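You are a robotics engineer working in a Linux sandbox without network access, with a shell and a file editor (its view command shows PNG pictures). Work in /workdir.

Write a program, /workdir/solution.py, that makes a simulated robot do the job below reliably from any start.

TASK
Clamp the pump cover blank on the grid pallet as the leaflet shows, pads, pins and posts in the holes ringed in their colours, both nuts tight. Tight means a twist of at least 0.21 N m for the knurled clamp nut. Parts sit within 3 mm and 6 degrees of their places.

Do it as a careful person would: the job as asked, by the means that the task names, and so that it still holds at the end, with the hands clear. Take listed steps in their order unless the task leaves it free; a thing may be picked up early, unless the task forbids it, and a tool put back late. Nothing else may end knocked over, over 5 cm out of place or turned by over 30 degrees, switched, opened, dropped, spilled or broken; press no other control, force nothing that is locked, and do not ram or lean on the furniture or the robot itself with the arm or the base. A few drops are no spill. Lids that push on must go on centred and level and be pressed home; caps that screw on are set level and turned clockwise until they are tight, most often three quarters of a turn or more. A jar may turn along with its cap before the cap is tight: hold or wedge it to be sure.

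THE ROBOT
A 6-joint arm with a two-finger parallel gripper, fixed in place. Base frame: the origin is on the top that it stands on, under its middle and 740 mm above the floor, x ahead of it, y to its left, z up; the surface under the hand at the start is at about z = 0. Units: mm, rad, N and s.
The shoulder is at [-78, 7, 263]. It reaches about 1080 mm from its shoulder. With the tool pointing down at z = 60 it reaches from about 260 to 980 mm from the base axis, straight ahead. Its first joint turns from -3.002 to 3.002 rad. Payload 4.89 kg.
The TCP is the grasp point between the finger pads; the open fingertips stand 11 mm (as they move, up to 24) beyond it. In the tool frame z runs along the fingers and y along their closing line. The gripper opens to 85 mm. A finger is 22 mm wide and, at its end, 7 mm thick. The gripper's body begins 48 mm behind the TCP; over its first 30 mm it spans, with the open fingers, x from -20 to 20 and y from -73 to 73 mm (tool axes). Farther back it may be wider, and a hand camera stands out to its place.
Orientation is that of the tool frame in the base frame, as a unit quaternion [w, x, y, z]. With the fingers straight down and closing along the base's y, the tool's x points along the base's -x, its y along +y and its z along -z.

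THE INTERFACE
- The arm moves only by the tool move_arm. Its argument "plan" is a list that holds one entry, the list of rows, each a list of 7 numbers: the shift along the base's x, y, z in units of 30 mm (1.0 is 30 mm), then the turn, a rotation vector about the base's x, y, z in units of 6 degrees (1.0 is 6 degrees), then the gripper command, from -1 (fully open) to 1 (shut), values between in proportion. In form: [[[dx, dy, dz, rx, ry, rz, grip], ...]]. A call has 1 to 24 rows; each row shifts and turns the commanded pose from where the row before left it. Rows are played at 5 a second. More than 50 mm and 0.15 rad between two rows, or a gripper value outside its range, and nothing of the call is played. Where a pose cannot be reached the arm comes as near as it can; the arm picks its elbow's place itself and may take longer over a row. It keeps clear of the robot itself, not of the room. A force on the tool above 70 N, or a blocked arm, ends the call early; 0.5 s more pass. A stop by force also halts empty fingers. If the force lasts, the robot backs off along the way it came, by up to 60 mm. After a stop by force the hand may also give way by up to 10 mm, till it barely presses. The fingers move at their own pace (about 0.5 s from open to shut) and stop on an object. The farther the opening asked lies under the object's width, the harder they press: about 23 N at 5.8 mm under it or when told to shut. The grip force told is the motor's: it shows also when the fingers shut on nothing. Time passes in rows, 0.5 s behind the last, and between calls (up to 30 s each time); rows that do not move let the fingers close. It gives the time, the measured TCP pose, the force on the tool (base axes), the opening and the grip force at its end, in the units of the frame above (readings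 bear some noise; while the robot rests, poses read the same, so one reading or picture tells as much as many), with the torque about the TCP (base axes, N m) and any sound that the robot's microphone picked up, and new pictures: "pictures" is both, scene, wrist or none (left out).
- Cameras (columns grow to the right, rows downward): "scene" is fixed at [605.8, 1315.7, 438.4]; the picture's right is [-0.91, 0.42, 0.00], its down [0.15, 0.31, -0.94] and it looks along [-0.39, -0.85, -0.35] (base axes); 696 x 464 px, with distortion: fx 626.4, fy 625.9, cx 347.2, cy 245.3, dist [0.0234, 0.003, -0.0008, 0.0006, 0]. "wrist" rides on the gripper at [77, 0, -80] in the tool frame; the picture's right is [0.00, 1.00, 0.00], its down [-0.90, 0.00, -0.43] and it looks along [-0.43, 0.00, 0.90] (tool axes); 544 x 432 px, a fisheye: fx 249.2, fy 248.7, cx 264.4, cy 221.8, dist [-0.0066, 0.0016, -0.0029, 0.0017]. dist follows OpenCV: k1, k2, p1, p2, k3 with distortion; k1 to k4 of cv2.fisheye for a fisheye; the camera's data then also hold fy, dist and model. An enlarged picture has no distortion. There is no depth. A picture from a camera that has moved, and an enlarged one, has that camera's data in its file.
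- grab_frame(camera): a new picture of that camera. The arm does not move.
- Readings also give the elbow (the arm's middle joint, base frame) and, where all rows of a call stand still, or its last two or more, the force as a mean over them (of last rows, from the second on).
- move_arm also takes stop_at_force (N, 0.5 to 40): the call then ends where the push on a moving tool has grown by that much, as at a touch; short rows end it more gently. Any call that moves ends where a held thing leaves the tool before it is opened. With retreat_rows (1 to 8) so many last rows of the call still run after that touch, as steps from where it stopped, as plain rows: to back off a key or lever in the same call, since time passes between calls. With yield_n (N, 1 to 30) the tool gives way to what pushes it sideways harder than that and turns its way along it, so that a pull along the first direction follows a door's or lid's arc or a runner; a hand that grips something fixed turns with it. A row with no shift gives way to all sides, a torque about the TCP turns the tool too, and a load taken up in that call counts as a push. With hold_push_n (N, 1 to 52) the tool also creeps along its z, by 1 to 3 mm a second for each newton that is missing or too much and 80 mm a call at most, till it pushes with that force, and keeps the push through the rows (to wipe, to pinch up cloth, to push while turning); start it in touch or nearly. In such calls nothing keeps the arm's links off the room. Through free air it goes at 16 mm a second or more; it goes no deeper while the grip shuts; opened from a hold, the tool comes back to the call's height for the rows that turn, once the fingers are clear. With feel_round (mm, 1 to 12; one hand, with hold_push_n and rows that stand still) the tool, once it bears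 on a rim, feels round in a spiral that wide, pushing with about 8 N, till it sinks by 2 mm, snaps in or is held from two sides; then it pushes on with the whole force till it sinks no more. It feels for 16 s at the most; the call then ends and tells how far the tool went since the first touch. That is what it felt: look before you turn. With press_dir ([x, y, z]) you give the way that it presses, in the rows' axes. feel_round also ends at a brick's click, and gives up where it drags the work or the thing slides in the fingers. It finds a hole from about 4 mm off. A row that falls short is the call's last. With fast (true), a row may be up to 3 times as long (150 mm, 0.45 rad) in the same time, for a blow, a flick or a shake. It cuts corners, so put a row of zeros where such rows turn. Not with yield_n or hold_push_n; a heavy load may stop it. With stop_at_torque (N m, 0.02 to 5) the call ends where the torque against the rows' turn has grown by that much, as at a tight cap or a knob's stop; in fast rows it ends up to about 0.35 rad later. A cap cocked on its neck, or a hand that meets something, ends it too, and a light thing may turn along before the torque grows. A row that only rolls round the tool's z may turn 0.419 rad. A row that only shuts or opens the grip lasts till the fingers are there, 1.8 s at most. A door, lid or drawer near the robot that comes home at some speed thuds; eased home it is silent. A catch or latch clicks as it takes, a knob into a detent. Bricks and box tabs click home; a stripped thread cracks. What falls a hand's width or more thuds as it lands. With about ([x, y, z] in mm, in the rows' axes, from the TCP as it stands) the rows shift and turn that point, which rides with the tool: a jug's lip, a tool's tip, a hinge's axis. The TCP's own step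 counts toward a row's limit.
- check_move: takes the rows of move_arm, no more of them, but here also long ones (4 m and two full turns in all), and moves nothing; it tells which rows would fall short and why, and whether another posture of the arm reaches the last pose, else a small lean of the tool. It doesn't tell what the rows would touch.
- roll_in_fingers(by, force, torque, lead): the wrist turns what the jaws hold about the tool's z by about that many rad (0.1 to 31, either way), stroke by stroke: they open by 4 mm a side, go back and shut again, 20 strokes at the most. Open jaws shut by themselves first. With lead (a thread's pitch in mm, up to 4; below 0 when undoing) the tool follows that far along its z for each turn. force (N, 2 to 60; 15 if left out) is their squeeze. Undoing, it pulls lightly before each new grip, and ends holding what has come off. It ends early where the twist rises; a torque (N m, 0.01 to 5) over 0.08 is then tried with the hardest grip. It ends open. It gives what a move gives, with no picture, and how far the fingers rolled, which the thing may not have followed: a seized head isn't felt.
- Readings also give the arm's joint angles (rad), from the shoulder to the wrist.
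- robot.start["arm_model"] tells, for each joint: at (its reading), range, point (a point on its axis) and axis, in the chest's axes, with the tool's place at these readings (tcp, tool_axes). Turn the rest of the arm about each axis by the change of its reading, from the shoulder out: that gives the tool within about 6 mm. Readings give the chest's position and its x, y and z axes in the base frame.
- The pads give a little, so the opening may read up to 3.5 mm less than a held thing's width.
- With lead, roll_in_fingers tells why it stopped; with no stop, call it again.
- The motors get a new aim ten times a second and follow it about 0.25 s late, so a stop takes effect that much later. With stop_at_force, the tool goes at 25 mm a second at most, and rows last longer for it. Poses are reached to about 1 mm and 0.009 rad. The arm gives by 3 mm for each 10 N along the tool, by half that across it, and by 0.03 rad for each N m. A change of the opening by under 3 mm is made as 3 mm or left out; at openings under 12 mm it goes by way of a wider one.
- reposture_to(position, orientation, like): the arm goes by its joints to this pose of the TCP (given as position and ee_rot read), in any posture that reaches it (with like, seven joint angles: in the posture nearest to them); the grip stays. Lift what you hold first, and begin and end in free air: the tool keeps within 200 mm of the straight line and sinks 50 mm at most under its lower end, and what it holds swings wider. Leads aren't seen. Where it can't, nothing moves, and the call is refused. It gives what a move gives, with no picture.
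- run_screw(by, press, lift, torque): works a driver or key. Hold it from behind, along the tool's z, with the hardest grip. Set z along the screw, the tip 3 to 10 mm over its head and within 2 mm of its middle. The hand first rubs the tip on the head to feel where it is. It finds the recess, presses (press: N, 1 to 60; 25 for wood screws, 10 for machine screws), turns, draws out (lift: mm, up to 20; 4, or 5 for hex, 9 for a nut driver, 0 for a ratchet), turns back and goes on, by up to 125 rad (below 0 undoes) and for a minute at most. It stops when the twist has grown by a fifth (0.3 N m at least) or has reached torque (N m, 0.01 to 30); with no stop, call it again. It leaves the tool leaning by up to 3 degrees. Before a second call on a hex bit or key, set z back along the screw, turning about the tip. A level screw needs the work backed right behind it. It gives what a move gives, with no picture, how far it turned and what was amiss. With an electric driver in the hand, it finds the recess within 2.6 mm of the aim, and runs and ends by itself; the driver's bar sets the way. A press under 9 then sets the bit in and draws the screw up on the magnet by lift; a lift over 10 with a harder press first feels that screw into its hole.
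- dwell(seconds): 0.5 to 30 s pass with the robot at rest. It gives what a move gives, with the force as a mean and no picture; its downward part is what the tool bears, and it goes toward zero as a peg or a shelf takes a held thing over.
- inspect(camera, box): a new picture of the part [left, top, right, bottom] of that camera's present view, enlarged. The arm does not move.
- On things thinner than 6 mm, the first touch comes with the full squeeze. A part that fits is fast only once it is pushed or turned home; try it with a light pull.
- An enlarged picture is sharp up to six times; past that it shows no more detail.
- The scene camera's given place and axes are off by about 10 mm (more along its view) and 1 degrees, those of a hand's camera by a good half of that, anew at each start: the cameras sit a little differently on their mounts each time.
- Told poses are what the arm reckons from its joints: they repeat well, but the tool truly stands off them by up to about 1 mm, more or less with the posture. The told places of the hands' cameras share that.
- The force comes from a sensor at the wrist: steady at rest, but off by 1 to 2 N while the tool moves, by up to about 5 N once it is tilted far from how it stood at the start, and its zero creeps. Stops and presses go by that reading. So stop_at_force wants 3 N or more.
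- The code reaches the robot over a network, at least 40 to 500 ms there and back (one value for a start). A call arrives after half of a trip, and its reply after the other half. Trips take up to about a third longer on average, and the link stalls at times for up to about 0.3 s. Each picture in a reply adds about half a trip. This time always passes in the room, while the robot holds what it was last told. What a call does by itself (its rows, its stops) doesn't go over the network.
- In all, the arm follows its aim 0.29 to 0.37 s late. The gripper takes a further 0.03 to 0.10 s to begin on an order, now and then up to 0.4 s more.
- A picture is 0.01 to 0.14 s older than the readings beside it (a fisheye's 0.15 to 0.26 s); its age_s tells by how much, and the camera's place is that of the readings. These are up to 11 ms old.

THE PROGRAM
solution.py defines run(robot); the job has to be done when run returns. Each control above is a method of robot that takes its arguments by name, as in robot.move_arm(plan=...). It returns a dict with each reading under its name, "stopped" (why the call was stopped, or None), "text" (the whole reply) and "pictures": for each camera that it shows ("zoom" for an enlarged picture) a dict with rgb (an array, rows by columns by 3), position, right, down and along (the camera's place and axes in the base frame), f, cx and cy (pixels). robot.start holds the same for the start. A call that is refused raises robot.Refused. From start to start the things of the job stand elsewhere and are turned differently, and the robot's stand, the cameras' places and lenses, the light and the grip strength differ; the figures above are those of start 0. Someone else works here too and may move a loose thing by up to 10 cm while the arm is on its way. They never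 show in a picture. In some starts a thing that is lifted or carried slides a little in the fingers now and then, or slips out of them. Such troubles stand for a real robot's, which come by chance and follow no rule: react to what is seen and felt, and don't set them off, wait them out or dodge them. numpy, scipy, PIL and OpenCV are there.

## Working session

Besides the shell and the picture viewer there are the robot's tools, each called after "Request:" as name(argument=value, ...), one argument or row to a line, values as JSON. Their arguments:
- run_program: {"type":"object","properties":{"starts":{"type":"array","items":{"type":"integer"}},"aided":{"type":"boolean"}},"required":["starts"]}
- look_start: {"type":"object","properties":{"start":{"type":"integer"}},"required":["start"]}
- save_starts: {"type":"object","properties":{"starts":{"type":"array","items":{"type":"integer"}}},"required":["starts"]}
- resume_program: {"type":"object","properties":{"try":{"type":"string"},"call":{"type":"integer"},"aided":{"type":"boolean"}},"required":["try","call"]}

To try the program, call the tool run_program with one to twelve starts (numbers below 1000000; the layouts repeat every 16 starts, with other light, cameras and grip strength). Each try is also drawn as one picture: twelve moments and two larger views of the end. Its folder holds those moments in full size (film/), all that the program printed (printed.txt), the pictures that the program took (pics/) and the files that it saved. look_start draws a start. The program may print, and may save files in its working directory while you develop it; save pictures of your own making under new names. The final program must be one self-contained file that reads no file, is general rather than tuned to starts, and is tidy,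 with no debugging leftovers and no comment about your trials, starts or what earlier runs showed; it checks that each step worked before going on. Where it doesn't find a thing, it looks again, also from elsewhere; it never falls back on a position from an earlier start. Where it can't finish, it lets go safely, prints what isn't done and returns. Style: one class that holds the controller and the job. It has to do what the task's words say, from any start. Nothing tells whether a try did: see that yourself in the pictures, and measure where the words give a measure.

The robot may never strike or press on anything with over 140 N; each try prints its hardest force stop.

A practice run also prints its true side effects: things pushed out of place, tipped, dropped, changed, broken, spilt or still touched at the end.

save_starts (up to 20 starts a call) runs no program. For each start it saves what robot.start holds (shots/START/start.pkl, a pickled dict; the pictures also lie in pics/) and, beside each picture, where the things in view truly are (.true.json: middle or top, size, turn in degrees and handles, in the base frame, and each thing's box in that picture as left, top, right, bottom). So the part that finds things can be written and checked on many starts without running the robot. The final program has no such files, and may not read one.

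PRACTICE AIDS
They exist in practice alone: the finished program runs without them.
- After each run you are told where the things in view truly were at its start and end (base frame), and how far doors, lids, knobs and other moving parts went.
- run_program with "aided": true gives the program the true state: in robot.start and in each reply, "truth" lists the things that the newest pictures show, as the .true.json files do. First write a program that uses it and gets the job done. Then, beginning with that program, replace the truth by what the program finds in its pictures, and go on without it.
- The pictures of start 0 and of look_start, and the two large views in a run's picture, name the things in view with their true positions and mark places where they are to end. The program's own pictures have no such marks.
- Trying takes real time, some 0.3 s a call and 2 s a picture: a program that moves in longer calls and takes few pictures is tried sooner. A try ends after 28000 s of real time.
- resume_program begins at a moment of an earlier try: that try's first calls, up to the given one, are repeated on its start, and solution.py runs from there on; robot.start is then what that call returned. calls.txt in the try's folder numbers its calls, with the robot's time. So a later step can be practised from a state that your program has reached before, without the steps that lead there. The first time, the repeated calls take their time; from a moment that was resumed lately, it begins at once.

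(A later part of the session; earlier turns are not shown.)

View /workdir/runs/055_start7000/film.png

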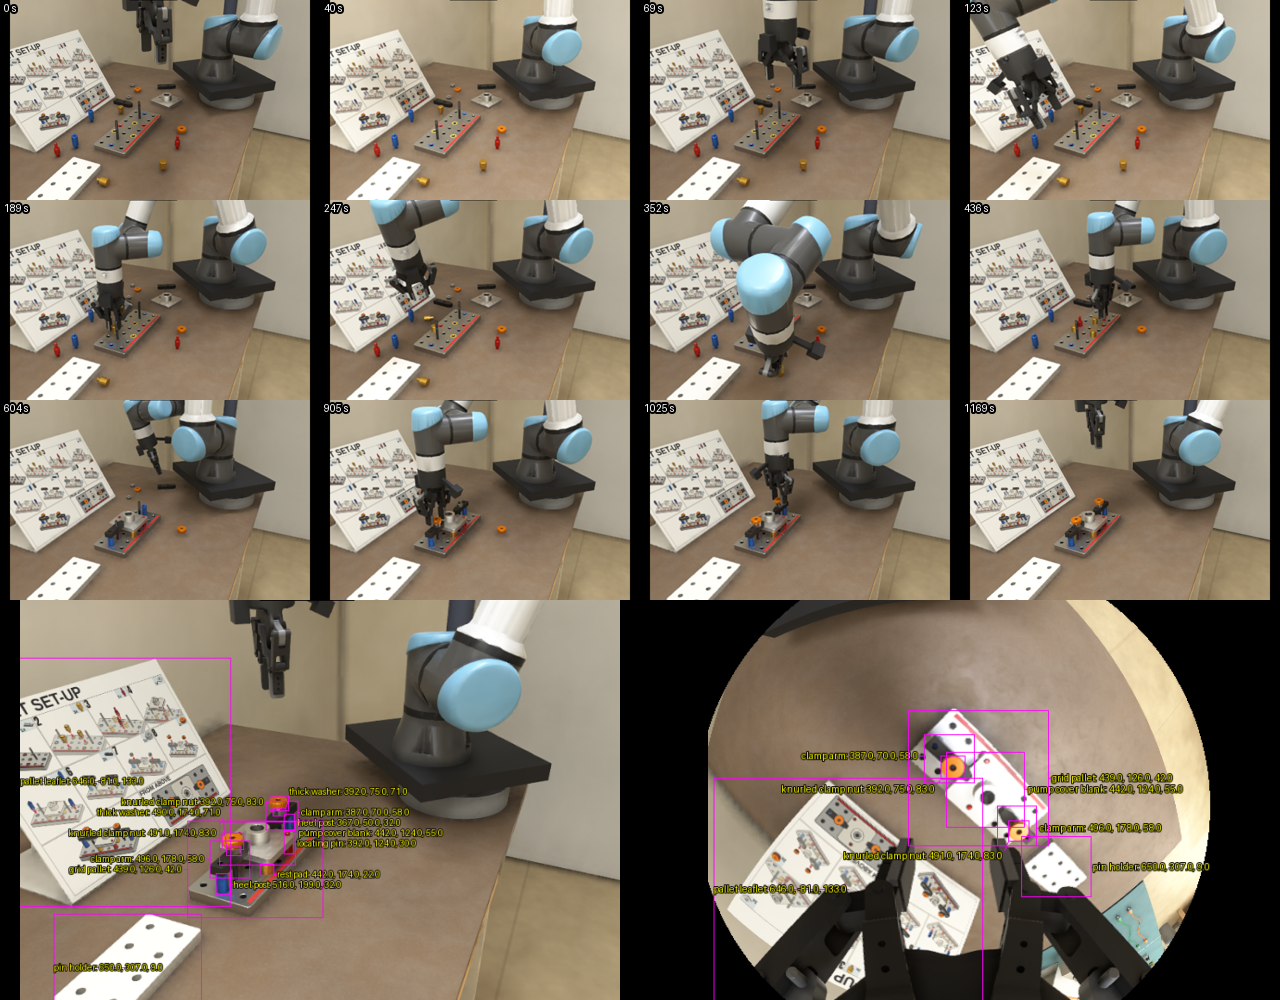

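Request:
run_program(
  starts=[7012,7013,7014,7015,7016,7017,7018,7019,7020,7021,7022,7023],
)

```text
start 7012: the program ran to its end; ended at 1076 s after 468 calls; force stops 0; side effects: none; picture: runs/056_start7012/film.png
truly, at the start (base frame, mm): rest pad middle [647.0, 240.0, 16.0], turned 159.0 degrees; rest pad middle [625.0, 156.0, 16.0], turned -54.0 degrees; rest pad middle [755.0, 503.0, 16.0], turned -127.0 degrees; locating pin middle [610.0, 528.0, 24.0], turned 174.0 degrees; locating pin middle [788.0, 292.0, 24.0], turned 168.0 degrees; heel post middle [673.0, 195.0, 26.0], turned 157.0 degrees; heel post middle [681.0, 265.0, 26.0], turned -160.0 degrees; pump cover blank middle [197.0, 128.0, 17.0], turned -115.0 degrees; clamp arm middle [326.0, -23.0, 8.0], turned 77.0 degrees; thick washer middle [370.0, 299.0, 5.0], turned -165.0 degrees; clamp arm middle [174.0, -141.0, 8.0], turned -127.0 degrees; thick washer middle [589.0, 123.0, 5.0], turned -178.0 degrees; knurled clamp nut middle [289.0, -169.0, 7.0], turned -89.0 degrees; knurled clamp nut middle [396.0, -74.0, 7.0], turned 148.0 degrees; pin holder middle [644.0, 360.0, 9.0], turned -135.0 degrees; grid pallet middle [440.0, 196.0, 42.0], turned -135.0 degrees
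truly, at the end (base frame, mm): rest pad middle [442.0, 244.0, 22.0], turned 127.0 degrees; rest pad middle [416.0, 170.0, 22.0], turned -143.0 degrees; locating pin middle [392.0, 195.0, 30.0], turned 105.0 degrees; heel post middle [516.0, 269.0, 32.0], turned -173.0 degrees; heel post middle [367.0, 121.0, 32.0], turned -161.0 degrees; pump cover blank middle [441.0, 195.0, 55.0], turned -135.0 degrees; clamp arm middle [495.0, 248.0, 58.0], turned 45.0 degrees; thick washer middle [392.0, 145.0, 71.0], turned 3.0 degrees; clamp arm middle [388.0, 141.0, 58.0], turned -135.0 degrees; thick washer middle [491.0, 244.0, 71.0], turned -163.0 degrees; knurled clamp nut middle [392.0, 145.0, 83.0], turned 164.0 degrees; knurled clamp nut middle [491.0, 244.0, 83.0], turned 27.0 degrees; grid pallet middle [439.0, 197.0, 42.0], turned -135.0 degrees; pallet leaflet middle [661.0, -41.0, 133.0], turned -141.0 degrees; pin holder middle [644.0, 360.0, 9.0], turned -135.0 degrees
Setback with the pin: a move ended early: stopped in row 8: the held thing left the tool; the commanded pose is now the measured one.
Setback with the washer: a move ended early: stopped in row 10: the held thing left the tool; the commanded pose is now the measured one.
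The blank is clamped and both nuts are tight.

start 7013: the program ran to its end; ended at 1001 s after 404 calls; force stops 0; side effects: none; picture: runs/056_start7013/film.png
truly, at the start (base frame, mm): rest pad middle [294.0, -391.0, 16.0], turned 110.0 degrees; rest pad middle [353.0, -392.0, 16.0], turned -106.0 degrees; rest pad middle [298.0, -251.0, 16.0], turned -55.0 degrees; locating pin middle [316.0, -175.0, 24.0], turned -83.0 degrees; locating pin middle [58.0, -480.0, 24.0], turned -102.0 degrees; heel post middle [37.0, -524.0, 26.0], turned -121.0 degrees; heel post middle [301.0, -136.0, 26.0], turned -159.0 degrees; pump cover blank middle [176.0, -710.0, 17.0], turned -111.0 degrees; clamp arm middle [88.0, -808.0, 8.0], turned 4.0 degrees; thick washer middle [164.0, -893.0, 5.0], turned -166.0 degrees; clamp arm middle [328.0, -778.0, 8.0], turned 73.0 degrees; thick washer middle [292.0, -515.0, 5.0], turned -102.0 degrees; knurled clamp nut middle [343.0, -590.0, 7.0], turned 27.0 degrees; knurled clamp nut middle [383.0, -839.0, 7.0], turned 0.0 degrees; pallet leaflet middle [501.0, -456.0, 133.0], turned -87.0 degrees; pin holder middle [200.0, -240.0, 9.0], turned -90.0 degrees
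truly, at the end (base frame, mm): rest pad middle [175.0, -535.0, 22.0], turned -90.0 degrees; rest pad middle [140.0, -465.0, 22.0], turned -70.0 degrees; locating pin middle [140.0, -535.0, 30.0], turned -146.0 degrees; heel post middle [175.0, -605.0, 32.0], turned 165.0 degrees; heel post middle [175.0, -395.0, 32.0], turned -113.0 degrees; pump cover blank middle [175.0, -500.0, 55.0], turned -90.0 degrees; clamp arm middle [175.0, -576.0, 58.0], turned -90.0 degrees; thick washer middle [175.0, -569.0, 71.0], turned -176.0 degrees; clamp arm middle [175.0, -424.0, 58.0], turned 90.0 degrees; thick washer middle [175.0, -429.0, 71.0], turned -118.0 degrees; knurled clamp nut middle [175.0, -430.0, 83.0], turned -154.0 degrees; knurled clamp nut middle [175.0, -570.0, 83.0], turned -73.0 degrees; grid pallet middle [172.0, -500.0, 42.0], turned -90.0 degrees; pallet leaflet middle [501.0, -456.0, 133.0], turned -87.0 degrees; pin holder middle [200.0, -240.0, 9.0], turned -90.0 degrees
Setback with the pad: the fingers did not get the pad.
Setback with the pad: the pad lies otherwise than it seemed.
The blank is clamped and both nuts are tight.

start 7014: the program ran to its end; ended at 963 s after 373 calls; force stops 0; side effects: none; picture: runs/056_start7014/film.png
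truly, at the start (base frame, mm): rest pad middle [604.0, -211.0, 16.0], turned -73.0 degrees; rest pad middle [723.0, -363.0, 16.0], turned -41.0 degrees; rest pad middle [740.0, 32.0, 16.0], turned -14.0 degrees; locating pin middle [764.0, -278.0, 24.0], turned 108.0 degrees; locating pin middle [863.0, -75.0, 24.0], turned -77.0 degrees; heel post middle [717.0, -265.0, 26.0], turned 156.0 degrees; heel post middle [561.0, -275.0, 26.0], turned 112.0 degrees; pump cover blank middle [234.0, -136.0, 17.0], turned 153.0 degrees; clamp arm middle [382.0, -257.0, 8.0], turned -39.0 degrees; thick washer middle [418.0, -30.0, 5.0], turned -120.0 degrees; clamp arm middle [93.0, -290.0, 8.0], turned 11.0 degrees; thick washer middle [315.0, -255.0, 5.0], turned -22.0 degrees; knurled clamp nut middle [524.0, -222.0, 7.0], turned -119.0 degrees; knurled clamp nut middle [459.0, -257.0, 7.0], turned -97.0 degrees; grid pallet middle [500.0, -122.0, 42.0], turned 180.0 degrees
truly, at the end (base frame, mm): rest pad middle [465.0, -125.0, 22.0], turned -101.0 degrees; rest pad middle [535.0, -90.0, 22.0], turned -30.0 degrees; locating pin middle [465.0, -90.0, 30.0], turned -32.0 degrees; heel post middle [395.0, -124.0, 32.0], turned 140.0 degrees; heel post middle [605.0, -125.0, 32.0], turned 112.0 degrees; pump cover blank middle [500.0, -125.0, 55.0], turned 180.0 degrees; clamp arm middle [575.0, -125.0, 58.0], turned -1.0 degrees; thick washer middle [571.0, -125.0, 71.0], turned -121.0 degrees; clamp arm middle [424.0, -125.0, 58.0], turned 179.0 degrees; thick washer middle [431.0, -124.0, 71.0], turned 7.0 degrees; knurled clamp nut middle [430.0, -125.0, 83.0], turned 63.0 degrees; knurled clamp nut middle [570.0, -125.0, 83.0], turned -106.0 degrees; grid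 pallet middle [500.0, -122.0, 42.0], turned 180.0 degrees; pallet leaflet middle [443.0, -418.0, 133.0], turned 177.0 degrees; pin holder middle [760.0, -150.0, 9.0], turned 180.0 degrees
Setback with the arm: a move ended early: stopped in row 5: the held thing left the tool; the commanded pose is now the measured one.
The blank is clamped and both nuts are tight.

start 7015: the program ran to its end; ended at 1046 s after 416 calls; force stops 0; side effects: none; picture: runs/056_start7015/film.png
truly, at the start (base frame, mm): rest pad middle [737.0, -157.0, 16.0], turned -45.0 degrees; rest pad middle [600.0, -361.0, 16.0], turned -59.0 degrees; rest pad middle [693.0, -135.0, 16.0], turned -168.0 degrees; locating pin middle [486.0, -323.0, 24.0], turned 91.0 degrees; locating pin middle [587.0, -310.0, 24.0], turned 115.0 degrees; heel post middle [795.0, -163.0, 26.0], turned 149.0 degrees; heel post middle [645.0, -179.0, 26.0], turned 21.0 degrees; pump cover blank middle [210.0, -141.0, 17.0], turned 164.0 degrees; clamp arm middle [76.0, -262.0, 8.0], turned -65.0 degrees; thick washer middle [464.0, -365.0, 5.0], turned 173.0 degrees; clamp arm middle [146.0, -458.0, 8.0], turned 102.0 degrees; thick washer middle [307.0, -338.0, 5.0], turned 99.0 degrees; knurled clamp nut middle [256.0, -247.0, 7.0], turned 178.0 degrees; knurled clamp nut middle [195.0, -350.0, 7.0], turned -168.0 degrees; pallet leaflet middle [443.0, -554.0, 133.0], turned -176.0 degrees; grid pallet middle [450.0, -222.0, 42.0], turned 180.0 degrees
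truly, at the end (base frame, mm): rest pad middle [415.0, -225.0, 22.0], turned -27.0 degrees; rest pad middle [485.0, -189.0, 22.0], turned -59.0 degrees; locating pin middle [415.0, -190.0, 30.0], turned 175.0 degrees; heel post middle [345.0, -224.0, 32.0], turned 119.0 degrees; heel post middle [555.0, -225.0, 32.0], turned 6.0 degrees; pump cover blank middle [450.0, -225.0, 55.0], turned -180.0 degrees; clamp arm middle [374.0, -224.0, 58.0], turned 180.0 degrees; thick washer middle [381.0, -225.0, 71.0], turned 172.0 degrees; clamp arm middle [526.0, -225.0, 58.0], turned 0.0 degrees; thick washer middle [520.0, -224.0, 71.0], turned 129.0 degrees; knurled clamp nut middle [520.0, -224.0, 83.0], turned 144.0 degrees; knurled clamp nut middle [380.0, -224.0, 83.0], turned 54.0 degrees; grid pallet middle [450.0, -221.0, 42.0], turned 180.0 degrees; pallet leaflet middle [443.0, -554.0, 133.0], turned -176.0 degrees; pin holder middle [710.0, -250.0, 9.0], turned 180.0 degrees
Setback with the pad: the fingers did not get the pad.
The blank is clamped and both nuts are tight.

start 7016: the program ran to its end; ended at 1057 s after 414 calls; force stops 0; side effects: none; picture: runs/056_start7016/film.png
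truly, at the start (base frame, mm): rest pad middle [404.0, 337.0, 16.0], turned 3.0 degrees; rest pad middle [565.0, 332.0, 10.0], turned 45.0 degrees; rest pad middle [440.0, -11.0, 16.0], turned -107.0 degrees; locating pin middle [668.0, 175.0, 24.0], turned -119.0 degrees; locating pin middle [330.0, 259.0, 24.0], turned -118.0 degrees; heel post middle [615.0, 151.0, 26.0], turned 35.0 degrees; heel post middle [549.0, 8.0, 26.0], turned -109.0 degrees; pump cover blank middle [247.0, -44.0, 17.0], turned -150.0 degrees; clamp arm middle [415.0, -80.0, 8.0], turned -49.0 degrees; thick washer middle [380.0, -129.0, 5.0], turned -94.0 degrees; clamp arm middle [196.0, -173.0, 8.0], turned -14.0 degrees; thick washer middle [334.0, -245.0, 5.0], turned -45.0 degrees; knurled clamp nut middle [279.0, 178.0, 7.0], turned 49.0 degrees; knurled clamp nut middle [327.0, -185.0, 7.0], turned -157.0 degrees; grid pallet middle [440.0, 126.0, 42.0], turned -135.0 degrees; pin holder middle [650.0, 307.0, 9.0], turned -133.0 degrees
truly, at the end (base frame, mm): rest pad middle [417.0, 100.0, 22.0], turned -115.0 degrees; rest pad middle [441.0, 174.0, 22.0], turned -107.0 degrees; locating pin middle [392.0, 124.0, 30.0], turned -74.0 degrees; heel post middle [516.0, 198.0, 32.0], turned 65.0 degrees; heel post middle [367.0, 50.0, 32.0], turned -71.0 degrees; pump cover blank middle [442.0, 124.0, 55.0], turned -135.0 degrees; clamp arm middle [495.0, 178.0, 58.0], turned 45.0 degrees; thick washer middle [491.0, 174.0, 71.0], turned -61.0 degrees; clamp arm middle [387.0, 71.0, 58.0], turned -135.0 degrees; thick washer middle [392.0, 75.0, 71.0], turned 15.0 degrees; knurled clamp nut middle [392.0, 75.0, 83.0], turned -116.0 degrees; knurled clamp nut middle [491.0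, 174.0, 83.0], turned 97.0 degrees; grid pallet middle [439.0, 126.0, 42.0], turned -135.0 degrees; pallet leaflet middle [646.0, -81.0, 133.0], turned -135.0 degrees; pin holder middle [650.0, 307.0, 9.0], turned -133.0 degrees
Setback with the blank: the blank is no longer where it was.
The blank is clamped and both nuts are tight.

start 7017: the program ran to its end; ended at 1048 s after 385 calls; force stops 0; side effects: none; picture: runs/056_start7017/film.png
truly, at the start (base frame, mm): rest pad middle [786.0, 248.0, 16.0], turned -4.0 degrees; rest pad middle [579.0, 64.0, 16.0], turned 155.0 degrees; rest pad middle [481.0, 28.0, 16.0], turned 20.0 degrees; locating pin middle [528.0, 74.0, 24.0], turned 63.0 degrees; locating pin middle [651.0, 89.0, 24.0], turned 114.0 degrees; heel post middle [403.0, 293.0, 26.0], turned 84.0 degrees; heel post middle [707.0, 316.0, 26.0], turned 168.0 degrees; pump cover blank middle [251.0, -115.0, 17.0], turned -137.0 degrees; clamp arm middle [374.0, -267.0, 8.0], turned -169.0 degrees; thick washer middle [366.0, -125.0, 5.0], turned -167.0 degrees; clamp arm middle [171.0, -240.0, 8.0], turned -45.0 degrees; thick washer middle [559.0, -2.0, 5.0], turned 119.0 degrees; knurled clamp nut middle [238.0, -239.0, 7.0], turned -31.0 degrees; knurled clamp nut middle [389.0, -82.0, 7.0], turned 140.0 degrees; pin holder middle [608.0, 254.0, 9.0], turned -135.0 degrees; grid pallet middle [404.0, 90.0, 42.0], turned -135.0 degrees
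truly, at the end (base frame, mm): rest pad middle [456.0, 89.0, 22.0], turned -20.0 degrees; rest pad middle [406.0, 138.0, 22.0], turned 124.0 degrees; rest pad middle [381.0, 64.0, 22.0], turned 20.0 degrees; locating pin middle [357.0, 89.0, 30.0], turned 39.0 degrees; heel post middle [480.0, 163.0, 32.0], turned 113.0 degrees; heel post middle [332.0, 15.0, 32.0], turned 153.0 degrees; pump cover blank middle [407.0, 89.0, 55.0], turned -135.0 degrees; clamp arm middle [460.0, 143.0, 58.0], turned 45.0 degrees; thick washer middle [357.0, 40.0, 71.0], turned -136.0 degrees; clamp arm middle [352.0, 35.0, 58.0], turned -135.0 degrees; thick washer middle [456.0, 138.0, 71.0], turned 133.0 degrees; knurled clamp nut middle [357.0, 39.0, 83.0], turned -145.0 degrees; knurled clamp nut middle [456.0, 138.0, 83.0], turned 111.0 degrees; grid pallet middle [404.0, 91.0, 42.0], turned -135.0 degrees; pallet leaflet middle [624.0, -133.0, 133.0], turned -135.0 degrees; pin holder middle [608.0, 254.0, 9.0], turned -135.0 degrees
The blank is clamped and both nuts are tight.

start 7018: the program ran to its end; ended at 922 s after 352 calls; force stops 0; side effects: none; picture: runs/056_start7018/film.png
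truly, at the start (base frame, mm): rest pad middle [856.0, -55.0, 16.0], turned 108.0 degrees; rest pad middle [553.0, -305.0, 16.0], turned -97.0 degrees; rest pad middle [594.0, -331.0, 16.0], turned -20.0 degrees; locating pin middle [610.0, -274.0, 24.0], turned 93.0 degrees; locating pin middle [635.0, -310.0, 24.0], turned -105.0 degrees; heel post middle [771.0, -13.0, 26.0], turned 133.0 degrees; heel post middle [542.0, -259.0, 26.0], turned 113.0 degrees; pump cover blank middle [279.0, -96.0, 17.0], turned 167.0 degrees; clamp arm middle [168.0, -70.0, 8.0], turned -98.0 degrees; thick washer middle [424.0, -290.0, 5.0], turned -68.0 degrees; clamp arm middle [201.0, -427.0, 8.0], turned -131.0 degrees; thick washer middle [483.0, -62.0, 5.0], turned 92.0 degrees; knurled clamp nut middle [478.0, -286.0, 7.0], turned 133.0 degrees; knurled clamp nut middle [265.0, -232.0, 7.0], turned 171.0 degrees; pallet leaflet middle [467.0, -465.0, 133.0], turned 180.0 degrees; grid pallet middle [500.0, -172.0, 42.0], turned 180.0 degrees
truly, at the end (base frame, mm): rest pad middle [465.0, -174.0, 22.0], turned 18.0 degrees; rest pad middle [535.0, -140.0, 22.0], turned 25.0 degrees; locating pin middle [465.0, -139.0, 30.0], turned -45.0 degrees; heel post middle [395.0, -174.0, 32.0], turned 118.0 degrees; heel post middle [605.0, -174.0, 32.0], turned 129.0 degrees; pump cover blank middle [500.0, -174.0, 55.0], turned 180.0 degrees; clamp arm middle [425.0, -175.0, 58.0], turned 180.0 degrees; thick washer middle [570.0, -174.0, 71.0], turned -54.0 degrees; clamp arm middle [576.0, -175.0, 58.0], turned 0.0 degrees; thick washer middle [430.0, -175.0, 71.0], turned 76.0 degrees; knurled clamp nut middle [570.0, -175.0, 83.0], turned -6.0 degrees; knurled clamp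 nut middle [430.0, -174.0, 83.0], turned 32.0 degrees; grid pallet middle [500.0, -172.0, 42.0], turned 180.0 degrees; pallet leaflet middle [467.0, -465.0, 133.0], turned 180.0 degrees; pin holder middle [760.0, -200.0, 9.0], turned 180.0 degrees
The blank is clamped and both nuts are tight.

start 7019: the program ran to its end; ended at 1373 s after 454 calls; force stops 0; side effects: none; picture: runs/056_start7019/film.png
truly, at the start (base frame, mm): rest pad middle [886.0, -241.0, 16.0], turned -86.0 degrees; rest pad middle [578.0, 13.0, 16.0], turned 143.0 degrees; rest pad middle [729.0, -397.0, 16.0], turned -179.0 degrees; locating pin middle [781.0, -333.0, 24.0], turned 139.0 degrees; locating pin middle [636.0, -265.0, 24.0], turned -86.0 degrees; heel post middle [691.0, -37.0, 26.0], turned -142.0 degrees; heel post middle [286.0, -226.0, 26.0], turned 175.0 degrees; pump cover blank middle [232.0, -124.0, 17.0], turned -139.0 degrees; clamp arm middle [212.0, -280.0, 8.0], turned 88.0 degrees; thick washer middle [589.0, -292.0, 5.0], turned -131.0 degrees; clamp arm middle [81.0, -263.0, 8.0], turned -87.0 degrees; thick washer middle [449.0, -281.0, 5.0], turned 26.0 degrees; knurled clamp nut middle [198.0, -422.0, 7.0], turned 15.0 degrees; knurled clamp nut middle [133.0, -269.0, 7.0], turned -79.0 degrees; pallet leaflet middle [473.0, -479.0, 133.0], turned 178.0 degrees
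truly, at the end (base frame, mm): rest pad middle [465.0, -174.0, 22.0], turned -101.0 degrees; rest pad middle [535.0, -140.0, 22.0], turned -179.0 degrees; locating pin middle [465.0, -139.0, 30.0], turned 63.0 degrees; heel post middle [395.0, -174.0, 32.0], turned -156.0 degrees; heel post middle [605.0, -175.0, 32.0], turned -79.0 degrees; pump cover blank middle [500.0, -174.0, 55.0], turned -180.0 degrees; clamp arm middle [576.0, -175.0, 58.0], turned 0.0 degrees; thick washer middle [430.0, -174.0, 71.0], turned -131.0 degrees; clamp arm middle [424.0, -174.0, 58.0], turned 180.0 degrees; thick washer middle [569.0, -175.0, 71.0], turned 42.0 degrees; knurled clamp nut middle [570.0, -175.0, 83.0], turned -49.0 degrees; knurled clamp nut middle [430.0, -174.0, 83.0], turned -85.0 degrees; grid pallet middle [500.0, -171.0, 42.0], turned 180.0 degrees; pallet leaflet middle [473.0, -479.0, 133.0], turned 178.0 degrees; pin holder middle [760.0, -200.0, 9.0], turned 180.0 degrees
Setback with the nut: the nut has slid off the middle of the fingers.
The blank is clamped and both nuts are tight.

start 7020: the program ran to its end; ended at 1098 s after 447 calls; force stops 0; side effects: none; picture: runs/056_start7020/film.png
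truly, at the start (base frame, mm): rest pad middle [486.0, -101.0, 16.0], turned -134.0 degrees; rest pad middle [532.0, -309.0, 16.0], turned 58.0 degrees; rest pad middle [710.0, -367.0, 16.0], turned 18.0 degrees; locating pin middle [568.0, -380.0, 24.0], turned -115.0 degrees; locating pin middle [613.0, -118.0, 24.0], turned 163.0 degrees; heel post middle [549.0, -228.0, 13.0], turned -42.0 degrees; heel post middle [665.0, -384.0, 26.0], turned 13.0 degrees; pump cover blank middle [195.0, -220.0, 17.0], turned -169.0 degrees; clamp arm middle [101.0, -401.0, 8.0], turned 178.0 degrees; thick washer middle [321.0, -354.0, 5.0], turned 134.0 degrees; clamp arm middle [75.0, -239.0, 8.0], turned 167.0 degrees; thick washer middle [470.0, -354.0, 5.0], turned -118.0 degrees; knurled clamp nut middle [228.0, -380.0, 7.0], turned 169.0 degrees; knurled clamp nut middle [390.0, -324.0, 7.0], turned 147.0 degrees; grid pallet middle [400.0, -222.0, 42.0], turned 180.0 degrees; pin holder middle [660.0, -250.0, 9.0], turned 180.0 degrees
truly, at the end (base frame, mm): rest pad middle [435.0, -191.0, 22.0], turned -104.0 degrees; rest pad middle [365.0, -225.0, 22.0], turned -57.0 degrees; locating pin middle [365.0, -190.0, 30.0], turned -7.0 degrees; heel post middle [295.0, -224.0, 32.0], turned -104.0 degrees; heel post middle [505.0, -227.0, 32.0], turned 33.0 degrees; pump cover blank middle [400.0, -226.0, 55.0], turned 179.0 degrees; clamp arm middle [476.0, -227.0, 58.0], turned 0.0 degrees; thick washer middle [469.0, -227.0, 71.0], turned 163.0 degrees; clamp arm middle [323.0, -224.0, 58.0], turned 179.0 degrees; thick washer middle [330.0, -224.0, 71.0], turned -119.0 degrees; knurled clamp nut middle [330.0, -225.0, 83.0], turned 26.0 degrees; knurled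 clamp nut middle [470.0, -227.0, 83.0], turned -24.0 degrees; grid pallet middle [400.0, -223.0, 42.0], turned 179.0 degrees; pallet leaflet middle [375.0, -520.0, 133.0], turned 180.0 degrees; pin holder middle [660.0, -250.0, 9.0], turned 180.0 degrees
Setback with the pin: the pin has left the fingers.
The blank is clamped and both nuts are tight.

start 7021: the program ran to its end; ended at 1072 s after 396 calls; force stops 0; side effects: none; picture: runs/056_start7021/film.png
truly, at the start (base frame, mm): rest pad middle [584.0, -69.0, 16.0], turned 12.0 degrees; rest pad middle [832.0, -269.0, 16.0], turned 61.0 degrees; rest pad middle [661.0, -352.0, 16.0], turned 147.0 degrees; locating pin middle [454.0, -126.0, 24.0], turned 132.0 degrees; locating pin middle [403.0, -387.0, 24.0], turned -69.0 degrees; heel post middle [576.0, -359.0, 26.0], turned 113.0 degrees; heel post middle [754.0, -334.0, 26.0], turned -29.0 degrees; pump cover blank middle [196.0, -178.0, 17.0], turned -147.0 degrees; clamp arm middle [83.0, -263.0, 8.0], turned -124.0 degrees; thick washer middle [373.0, -338.0, 5.0], turned 7.0 degrees; clamp arm middle [-52.0, -277.0, 8.0], turned -177.0 degrees; thick washer middle [220.0, -427.0, 5.0], turned 177.0 degrees; knurled clamp nut middle [492.0, -390.0, 7.0], turned -31.0 degrees; knurled clamp nut middle [203.0, -293.0, 7.0], turned -21.0 degrees; grid pallet middle [400.0, -222.0, 42.0], turned 180.0 degrees; pin holder middle [660.0, -250.0, 9.0], turned 180.0 degrees
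truly, at the end (base frame, mm): rest pad middle [435.0, -189.0, 22.0], turned -18.0 degrees; rest pad middle [435.0, -259.0, 22.0], turned 31.0 degrees; rest pad middle [365.0, -223.0, 22.0], turned 132.0 degrees; locating pin middle [365.0, -188.0, 30.0], turned -167.0 degrees; heel post middle [504.0, -224.0, 32.0], turned 142.0 degrees; heel post middle [295.0, -223.0, 32.0], turned -30.0 degrees; pump cover blank middle [400.0, -223.0, 55.0], turned 180.0 degrees; clamp arm middle [323.0, -224.0, 58.0], turned 180.0 degrees; thick washer middle [469.0, -224.0, 71.0], turned 21.0 degrees; clamp arm middle [475.0, -224.0, 58.0], turned 0.0 degrees; thick washer middle [330.0, -223.0, 71.0], turned -153.0 degrees; knurled clamp nut middle [470.0, -224.0, 83.0], turned 166.0 degrees; knurled clamp nut middle [330.0, -223.0, 83.0], turned -127.0 degrees; grid pallet middle [400.0, -221.0, 42.0], turned 180.0 degrees; pallet leaflet middle [467.0, -528.0, 133.0], turned -179.0 degrees; pin holder middle [660.0, -250.0, 9.0], turned 180.0 degrees
The blank is clamped and both nuts are tight.

start 7022: the program ran to its end; ended at 950 s after 373 calls; force stops 0; side effects: none; picture: runs/056_start7022/film.png
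truly, at the start (base frame, mm): rest pad middle [465.0, -72.0, 16.0], turned 62.0 degrees; rest pad middle [477.0, -132.0, 16.0], turned -11.0 degrees; rest pad middle [832.0, -176.0, 16.0], turned -38.0 degrees; locating pin middle [752.0, -105.0, 24.0], turned -151.0 degrees; locating pin middle [568.0, -397.0, 24.0], turned 163.0 degrees; heel post middle [594.0, -303.0, 26.0], turned 162.0 degrees; heel post middle [602.0, -123.0, 26.0], turned 126.0 degrees; pump cover blank middle [219.0, -192.0, 17.0], turned 178.0 degrees; clamp arm middle [236.0, -298.0, 8.0], turned -89.0 degrees; thick washer middle [389.0, -356.0, 5.0], turned -104.0 degrees; clamp arm middle [7.0, -280.0, 8.0], turned 137.0 degrees; thick washer middle [537.0, -344.0, 5.0], turned 68.0 degrees; knurled clamp nut middle [130.0, -346.0, 7.0], turned 11.0 degrees; knurled clamp nut middle [224.0, -422.0, 7.0], turned 4.0 degrees; grid pallet middle [450.0, -222.0, 42.0], turned 180.0 degrees; pin holder middle [710.0, -250.0, 9.0], turned 180.0 degrees
truly, at the end (base frame, mm): rest pad middle [415.0, -224.0, 22.0], turned -28.0 degrees; rest pad middle [485.0, -190.0, 22.0], turned 4.0 degrees; rest pad middle [485.0, -260.0, 22.0], turned -68.0 degrees; locating pin middle [415.0, -190.0, 30.0], turned -122.0 degrees; heel post middle [555.0, -224.0, 32.0], turned 162.0 degrees; heel post middle [345.0, -224.0, 32.0], turned 111.0 degrees; pump cover blank middle [451.0, -225.0, 55.0], turned 180.0 degrees; clamp arm middle [526.0, -224.0, 58.0], turned 0.0 degrees; thick washer middle [381.0, -225.0, 71.0], turned -89.0 degrees; clamp arm middle [374.0, -225.0, 58.0], turned 179.0 degrees; thick washer middle [520.0, -225.0, 71.0], turned 83.0 degrees; knurled clamp nut middle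 [380.0, -225.0, 83.0], turned -73.0 degrees; knurled clamp nut middle [520.0, -225.0, 83.0], turned -117.0 degrees; grid pallet middle [450.0, -222.0, 42.0], turned -180.0 degrees; pallet leaflet middle [485.0, -544.0, 133.0], turned 178.0 degrees; pin holder middle [710.0, -250.0, 9.0], turned 180.0 degrees
The blank is clamped and both nuts are tight.

start 7023: the program ran to its end; ended at 1148 s after 373 calls; force stops 0; side effects: none; picture: runs/056_start7023/film.png
truly, at the start (base frame, mm): rest pad middle [569.0, 208.0, 16.0], turned -85.0 degrees; rest pad middle [503.0, 173.0, 16.0], turned 29.0 degrees; rest pad middle [358.0, 447.0, 16.0], turned -99.0 degrees; locating pin middle [484.0, 506.0, 24.0], turned 126.0 degrees; locating pin middle [438.0, 439.0, 24.0], turned 177.0 degrees; heel post middle [548.0, 605.0, 26.0], turned 131.0 degrees; heel post middle [411.0, 367.0, 26.0], turned -63.0 degrees; pump cover blank middle [194.0, 115.0, 17.0], turned -129.0 degrees; clamp arm middle [373.0, 25.0, 8.0], turned 89.0 degrees; thick washer middle [634.0, 243.0, 5.0], turned 81.0 degrees; clamp arm middle [282.0, -33.0, 8.0], turned 115.0 degrees; thick washer middle [442.0, 80.0, 5.0], turned 10.0 degrees; knurled clamp nut middle [264.0, -196.0, 7.0], turned -60.0 degrees; knurled clamp nut middle [257.0, 237.0, 7.0], turned 131.0 degrees; grid pallet middle [405.0, 232.0, 42.0], turned -135.0 degrees; pin holder middle [608.0, 396.0, 9.0], turned -135.0 degrees
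truly, at the end (base frame, mm): rest pad middle [407.0, 279.0, 22.0], turned -69.0 degrees; rest pad middle [381.0, 205.0, 22.0], turned 156.0 degrees; locating pin middle [357.0, 230.0, 30.0], turned 156.0 degrees; heel post middle [332.0, 156.0, 32.0], turned 116.0 degrees; heel post middle [481.0, 304.0, 32.0], turned -78.0 degrees; pump cover blank middle [406.0, 230.0, 55.0], turned -135.0 degrees; clamp arm middle [460.0, 284.0, 58.0], turned 46.0 degrees; thick washer middle [456.0, 279.0, 71.0], turned 96.0 degrees; clamp arm middle [352.0, 176.0, 58.0], turned -135.0 degrees; thick washer middle [356.0, 181.0, 71.0], turned 25.0 degrees; knurled clamp nut middle [357.0, 181.0, 83.0], turned -125.0 degrees; knurled clamp nut middle [456.0, 279.0, 83.0], turned -46.0 degrees; grid pallet middle [404.0, 232.0, 42.0], turned -135.0 degrees; pallet leaflet middle [612.0, -7.0, 133.0], turned -128.0 degrees; pin holder middle [608.0, 396.0, 9.0], turned -135.0 degrees
The blank is clamped and both nuts are tight.
```

```bash
cd /workdir && sed -n 1,130p solution.py; echo ......; sed -n 1660,1776p solution.py; echo ......; grep -n "open(\|pickle\|truth\|imwrite\|np.save\|np.load\|TODO\|debug\|start [0-9]\|trial" solution.py; grep -c "^class " solution.py; grep -n "print(" solution.py
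```

```text
"""Clamps the pump cover blank on the grid pallet, step by step as the leaflet shows.

All things are found with the hand camera, by fitting their outlines to the edges in its pictures.
Poses are 4 x 4 matrices in the base frame (mm). A part's frame lies in the middle of its foot.
"""
from itertools import product
from types import SimpleNamespace as Record

import cv2
import numpy as np
from scipy.fft import fft2, ifft2
from scipy.ndimage import gaussian_filter1d
from scipy.optimize import least_squares
from scipy.spatial.transform import Rotation

UP = np.array([0.0, 0.0, 1.0])

# The arm: its shoulder, its links, and the joint ranges in which it keeps off its own mast.
SHOULDER = np.array([60.0, 0.0, 263.0])
UPPER_ARM, FOREARM, SIDE_STEP, WRIST, HAND = 425.0, 392.0, 134.0, 100.0, 242.3
JOINTS_LOW = np.array([-1.82, -0.60, 0.25, -1.00, 0.35, -2.95])
JOINTS_HIGH = np.array([2.40, 1.80, 2.76, 4.60, 2.80, 2.95])
FULL_OPENING = 85.0
BACK_OFF = 70.0  # how far from a part the hand stops for a last look
FLOOR = 45.0  # what lies on the table is crossed at least this high, known or not
CARRY = 26.0  # how high over the table a part is carried, so that it would not fall far
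HOVER = 18.0  # how far above its entry a part stops for a last look
DETOUR = 3.0  # the cost of setting a part down to take it afresh
DRAG_PUSH = 8.0  # how hard the tips bear on a part that they drag, over what the sensor reads in free air

# The pallet's frame has x along its grid of holes and y away from its red stripe.
PITCH, DECK = 35.0, 18.0
RINGS = {"pad": [(-1, 1), (-1, -1), (1, 0)], "pin": [(0, 1), (1, -1)], "post": [(-3, 0), (3, 0)]}
STUDS, STUD_TOP = (-70.0, 70.0), 84.0
PEGS = tuple(RINGS)
ROUND = PEGS + ("washer", "nut")
THINGS = {"pad": 3, "pin": 2, "blank": 1, "post": 2, "arm": 2, "washer": 2, "nut": 2, "holder": 1}

# The parts in the leaflet's order. width: where the fingers take it; tips: how high over its foot they
# end; seat: the height of its foot when it is home; entry: how far it goes in on the way there;
# slack: how far short of its seat it may seem to be when it is let go.
PARTS = {
    "pad": Record(width=20, tips=15.5, seat=6, entry=12, slack=6.5),
    "pin": Record(width=16, tips=15.5, seat=6, entry=12, slack=6.5),
    "blank": Record(width=40, tips=16, seat=38, entry=16, slack=5),
    "post": Record(width=18, tips=23, seat=6, entry=12, slack=6.5),
    "arm": Record(width=22, tips=3, seat=50, entry=34, slack=4),
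    "washer": Record(width=22, tips=2.3, seat=66, entry=18, slack=6),
    "nut": Record(width=30, tips=3, seat=76, entry=8, slack=11),
}
NUT_TORQUE, THREAD_LEAD = 0.3, 1.25

# Colours are complex numbers, log(red / green) + j log(green / blue); a hue is the angle of one.
HUES = {"pad": 1.29, "nut": 1.08, "pin": 0.17, "post": 3.96}
ALIKE = {"pad": "nut", "nut": "pad"}  # the kinds that their hues do not tell apart
TABLE_COLOUR = 0.12 + 0.12j

# How the pallet is viewed: distance, slant, side, the tool's yaw, and the line of sight in the tool's axes.
PALLET_VIEWS = (
    (330, 0, 0, -2.4, (-0.1, 0)), (220, 0, 0, -1.6, (-0.6, 0)), (250, 0.4, 3.1, -1.5, (-0.1, 0)),
    (220, 0, 0, -0.8, (-0.1, 0.45)), (330, 0, 0, 0, (-0.1, -0.4)), (250, 0.4, 1.2, 0, (-0.1, 0)),
    (250, 0.4, 0, 0.5, (-0.1, 0)), (200, 0, 0, 0.8, (-0.1, 0)), (330, 0, 0, 0.8, (-0.5, 0)),
    (330, 0, 0, 1.6, (-0.1, 0.4)), (250, 0.4, -1.2, 2, (-0.1, 0)), (220, 0, 0, 2.4, (-0.1, -0.45)),
)

# How far a fit may move a thing that rests on a known surface: mm along x, y, z, then rad about them.
RESTING = (10, 10, 0.3, 0.001, 0.001, 0.2)
FREE = (10, 10, 10, 0.3, 0.3, 0.3)


class PalletJob:
    """The controller and the job."""

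    def __init__(self, robot):
        self.robot = robot
        self.mishaps = RuntimeError, ValueError, IndexError, robot.Refused
        self.shapes = self.make_shapes()
        self.things = [self.thing("stand", np.eye(4))]
        self.pallet = None
        self.held = None
        self.lost = None
        self.refuted = []
        self.tried = []
        self.mounts = []
        self.camera_fix = np.eye(4)
        self.joint_errors = np.zeros(6)
        self.opening = FULL_OPENING
        self.note(robot.start)
        self.make_view(robot.start["pictures"]["wrist"])

    # ------------------------------------------------------------------ geometry

    @staticmethod
    def pose(shift=(0, 0, 0), turn=(0, 0, 0)):
        """The pose with this origin and this rotation vector."""
        pose = np.eye(4)
        pose[:3, :3] = Rotation.from_rotvec(turn).as_matrix()
        pose[:3, 3] = shift
        return pose

    @staticmethod
    def carry(pose, points):
        """Points of a pose's frame in the outer frame; a stack of poses gives a stack of results."""
        if pose.ndim == 2:
            return points @ pose[:3, :3].T + pose[:3, 3]
        return points @ pose[:, :3, :3].transpose(0, 2, 1) + pose[:, None, :3, 3]

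    @staticmethod
    def shifted(pose, shift):
        moved = pose.copy()
        moved[..., :3, 3] += shift
        return moved

    @staticmethod
    def turn_between(start, end):
        return Rotation.from_matrix(end[:3, :3] @ start[:3, :3].T).as_rotvec()

    def hand_down(self, place, yaw, lean=0.0):
        """A tool pose that points down, turned by yaw and leaned about its closing line."""
        return self.pose(place, yaw * UP) @ self.pose(turn=(0, np.pi + lean, 0))

    @staticmethod
    def outline(corners, radius, spacing=2.0):
        """Points and outward normals round a convex polygon (anticlockwise) grown by radius."""
        corners = np.array(corners, float).reshape(-1, 2)
        sides = np.roll(corners, -1, axis=0) - corners
        facing = np.arctan2(-sides[:, 0], sides[:, 1])
        points, angles = [], []
        for corner, side, before, after in zip(corners, sides, np.roll(facing, 1), facing):
            sweep = (after - before) % (2 * np.pi) or 2 * np.pi
......
    # ------------------------------------------------------------------ the job

    def seats(self):
        """The leaflet's steps: each part with its pose in the pallet's frame."""
        steps = []
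        for kind, part in PARTS.items():
            places = {"blank": [(0, 0, 0)], "arm": [(STUDS[0] - 6, 0, 0), (STUDS[1] + 6, 0, np.pi)]}.get(kind)
            if kind in PEGS:
                places = [(i * PITCH, j * PITCH, 0) for i, j in RINGS[kind]]
            for x, y, turn in places or [(x, 0, 0) for x in STUDS]:
                steps.append((kind, self.pose((x, y, part.seat), turn * UP)))
        return steps

    def survey(self):
        """Finds the pallet, the leaflet and the parts; it begins afresh if the pallet cannot be measured."""
        for _ in range(3):
            try:
                self.find_pallet()
                views = self.view_leaflet()
                self.spot_leaflet(views)
                self.measure_pallet()
                self.spot_leaflet(views)
                break
            except self.mishaps as trouble:
                print(f"Setback in the survey: {trouble}.")
                self.things = [thing for thing in self.things if thing is not self.pallet]
                self.camera_fix, self.joint_errors = np.eye(4), np.zeros(6)
        else:
            raise RuntimeError("the pallet could not be measured")
        for slant in 0, 0.4:
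            self.search(THINGS, self.pallet.pose[:3, 3], slant=slant)

    def fetch(self, kind, seat):
        """Takes up a part, by way of the table where the first grip will not do for its seat."""
        for _ in range(5):
            if self.pick(kind, seat):
                return self.held
            self.set_aside()
        raise RuntimeError(f"no grip on the {kind} suits its seat")

    def mount(self, kind, seat):
        """Puts a part in its seat and checks that it is there; a nut is also turned tight."""
        on_stud = [thing for thing in self.things if thing.kind == kind == "nut" and self.over(thing, seat) < 4]
        if on_stud:
            part = on_stud[0]
            self.retighten(part)
        else:
            part = self.fetch(kind, seat)
            self.lower_onto(seat)
            if kind == "nut":
                self.screw_on()
            self.let_go(UP)
        if not self.shows_in(part, seat):
            self.forget(part)
            raise RuntimeError(f"the {kind} does not show in its seat")
        part.seat, part.views = seat, []

    def over(self, part, seat):
        """How far aside from a seat a part is."""
        return np.linalg.norm((part.pose - self.pallet.pose @ seat)[:2, 3])

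    def recover(self, kind, seat):
        """After a mishap: puts down what is still held, frees the hand, and finds what has gone astray."""
        self.put_down()
        centre = self.middle(self.lost or self.pallet) * (1, 1, 0)
        if self.lost and self.missing([kind]) and self.distance(self.pallet, centre[None])[0] < 25:
            self.examine_seat(kind, seat, centre)
        self.find_again(centre)
        self.lost = None

    def take_step(self, kind, seat):
        """Gets one part into its seat, trying afresh after each mishap; three vain searches in a row end it."""
        for thing in self.things:
            if thing.seat is seat:
                thing.seat = None
        vain_searches = 0
        for attempt in range(12):
            try:
                if attempt:
                    self.recover(kind, seat)
                    vain_searches = 0 if self.loose([kind]) else vain_searches + 1
                if not any(thing.seat is seat for thing in self.things):
                    self.mount(kind, seat)
                return
            except self.mishaps as trouble:
                print(f"Setback with the {kind}: {trouble}.")
            if vain_searches == 3:
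                break
        raise RuntimeError(f"the {kind} could not be mounted")

    def withdraw(self):
        """Puts down what is still held and takes the hand clear."""
        try:
            self.put_down()
            self.travel([self.shifted(self.tool, rise * UP) for rise in (120, 60)]
                        + [self.tool @ self.pose(-100 * UP)])
        except self.mishaps as trouble:
            print(f"The hand stays where it is: {trouble}.")

    def run(self):
        """Takes the leaflet's steps, then tries both nuts once more, since each clamp may have eased the other."""
        steps = self.seats()
        steps += steps[-2:]
        try:
            self.survey()
            while steps:
                self.take_step(*steps[0])
                steps.pop(0)
            print("The blank is clamped and both nuts are tight.")
        except self.mishaps as trouble:
            undone = [kind for kind, _ in steps[:-2]] + ["the last tightening of the nuts"]
            print(f"Stopped: {trouble}. Not done: {', '.join(undone)}.")
        self.withdraw()


def run(robot):
    PalletJob(robot).run()
......
1
1145:                print(f"Cannot look at {target[:2].round()}: {trouble}.")
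1158:                    print(f"Cannot look at {spot[:2].round()}: {trouble}.")
1184:                    print(f"Cannot look at {spot[:2].round()}: {trouble}.")
1559:            print(f"Cannot set the part aside: {trouble}.")
1684:                print(f"Setback in the survey: {trouble}.")
1745:                print(f"Setback with the {kind}: {trouble}.")
1757:            print(f"The hand stays where it is: {trouble}.")
1768:            print("The blank is clamped and both nuts are tight.")
1771:            print(f"Stopped: {trouble}. Not done: {', '.join(undone)}.")
```

```bash
cd /workdir && cat runs/056_start7020/printed.txt; ls runs/056_start7020/film; ls runs/056_start7020/pics | grep -c png; awk '{print $1,$2,$4}' runs/056_start7020/calls.txt | sed -n 95,260p | awk '{printf "%s:%s:%s ", $1,int($2),substr($3,1,4)} END{print ""}'; cmp solution.py runs/056_start7020/solution.py && echo same; sed -n 1,40p t_u9.py
```

```text
Setback with the pin: the pin has left the fingers.
The blank is clamped and both nuts are tight.
00_0s.png
01_40s.png
02_69s.png
03_119s.png
04_160s.png
05_234s.png
06_295s.png
07_418s.png
08_518s.png
09_717s.png
10_966s.png
11_1098s.png
87
95:193:chec 96:199:move 97:201:move 98:201:insp 99:207:move 100:207:chec 101:213:move 102:214:move 103:215:move 104:215:insp 105:217:move 106:221:move 107:223:move 108:224:move 109:224:chec 110:227:move 111:227:insp 112:229:move 113:231:move 114:233:move 115:235:move 116:236:move 117:236:insp 118:239:move 119:239:chec 120:242:move 121:244:move 122:244:insp 123:246:move 124:249:move 125:251:move 126:252:move 127:253:chec 128:256:move 129:256:insp 130:257:move 131:260:move 132:262:move 133:263:move 134:264:move 135:265:insp 136:267:move 137:267:chec 138:271:move 139:273:move 140:273:insp 141:274:move 142:278:move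 143:280:move 144:281:move 145:282:chec 146:287:move 147:289:move 148:289:insp 149:290:move 150:292:move 151:294:move 152:296:move 153:298:move 154:299:move 155:299:insp 156:302:move 157:302:chec 158:306:move 159:307:move 160:307:insp 161:309:move 162:312:move 163:314:move 164:316:move 165:316:chec 166:320:move 167:320:insp 168:321:move 169:324:move 170:325:move 171:327:move 172:328:move 173:328:insp 174:331:move 175:331:chec 176:335:move 177:336:move 178:337:insp 179:338:move 180:342:move 181:344:move 182:345:move 183:345:chec 184:350:move 185:351:insp 186:352:move 187:353:chec 188:356:move 189:356:insp 190:356:chec 191:358:move 192:359:insp 193:359:chec 194:361:move 195:361:insp 196:362:chec 197:365:move 198:365:insp 199:375:move 200:376:chec 201:381:move 202:387:move 203:388:move 204:389:move 205:389:insp 206:391:move 207:395:move 208:397:move 209:398:move 210:398:chec 211:404:move 212:407:move 213:407:insp 214:408:move 215:411:move 216:413:move 217:414:move 218:415:move 219:416:insp 220:418:move 221:418:chec 222:424:move 223:425:move 224:426:move 225:426:insp 226:428:move 227:432:move 228:434:move 229:435:move 230:435:chec 231:441:move 232:441:insp 233:442:move 234:445:move 235:447:move 236:449:move 237:450:move 238:450:insp 239:452:move 240:453:chec 241:457:move 242:459:move 243:459:insp 244:460:move 245:464:move 246:466:move 247:467:move 248:467:chec 249:472:move 250:472:insp 251:473:move 252:476:move 253:478:move 254:479:move 255:481:move 256:481:insp 257:483:move 258:483:chec 259:488:move 260:491:move 
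same
from showrun import *
import glob
d='runs/047_start5020'
j=job.PalletJob(Stub(0)); M=j.camera_mount
def V(i,w=85):
    pic=json.load(open(f'{d}/pics/{i:03d}_zoom.json')); pic['rgb']=cv2.imread(f'{d}/pics/{i:03d}_zoom.png')[...,::-1].copy()
    j.mounts=[M]*3000; j.measured=told(pic)@np.linalg.inv(M); j.reading=dict(width=w); return j.make_view(pic)
idx=sorted(int(f.split('/')[-1].split('_')[0]) for f in glob.glob(d+'/pics/*_zoom.json'))
j.pallet=thing(dict(name='grid pallet',yaw=180,centre=[400,-222,42])); lf=thing(dict(name='pallet leaflet',yaw=180,centre=[375,-520,133])); j.things+=[j.pallet,lf]
views=[V(i) for i in idx[:12]]; j.calibrate(views,lifts=range(-20,21,4)); j.calibrate(views); print(j.pallet.pose[:3,3].round(1))
ims=[]
for i in 266,302:
    j.held=None; v=V(i,18); seat=[s for k,s in j.seats() if k=='post'][1]
    p=j.thing('post',j.shifted(j.pallet.pose@seat,30*UP)); p.grip=np.linalg.inv(j.tool)@p.pose; p.width=18; j.held=p; j.things=j.things[:3]+[p]; P0=p.pose
    ims.append(draw(j,v,[p])[260:420,200:360])
    for k in range(3):
        s=j.check_grip(v); goal=j.shifted(P0,-30*UP)@np.linalg.inv(p.grip)
        print(i,k,s,'turn',np.degrees(np.linalg.norm(j.turn_between(P0,p.pose))).round(1),'shift',(j.middle(p)-j.carry(P0,j.shapes['post'].middle)).round(1),'m',round(j.match(p,[v]),2),'lean',np.degrees(np.arccos(-goal[2,2])).round(),'room',j.room(np.array([goal,j.shifted(goal,15*UP)]),26).round(1))
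        ims.append(draw(j,v,[p])[260:420,200:360])
sheet(ims,cols=4,size=320)
```

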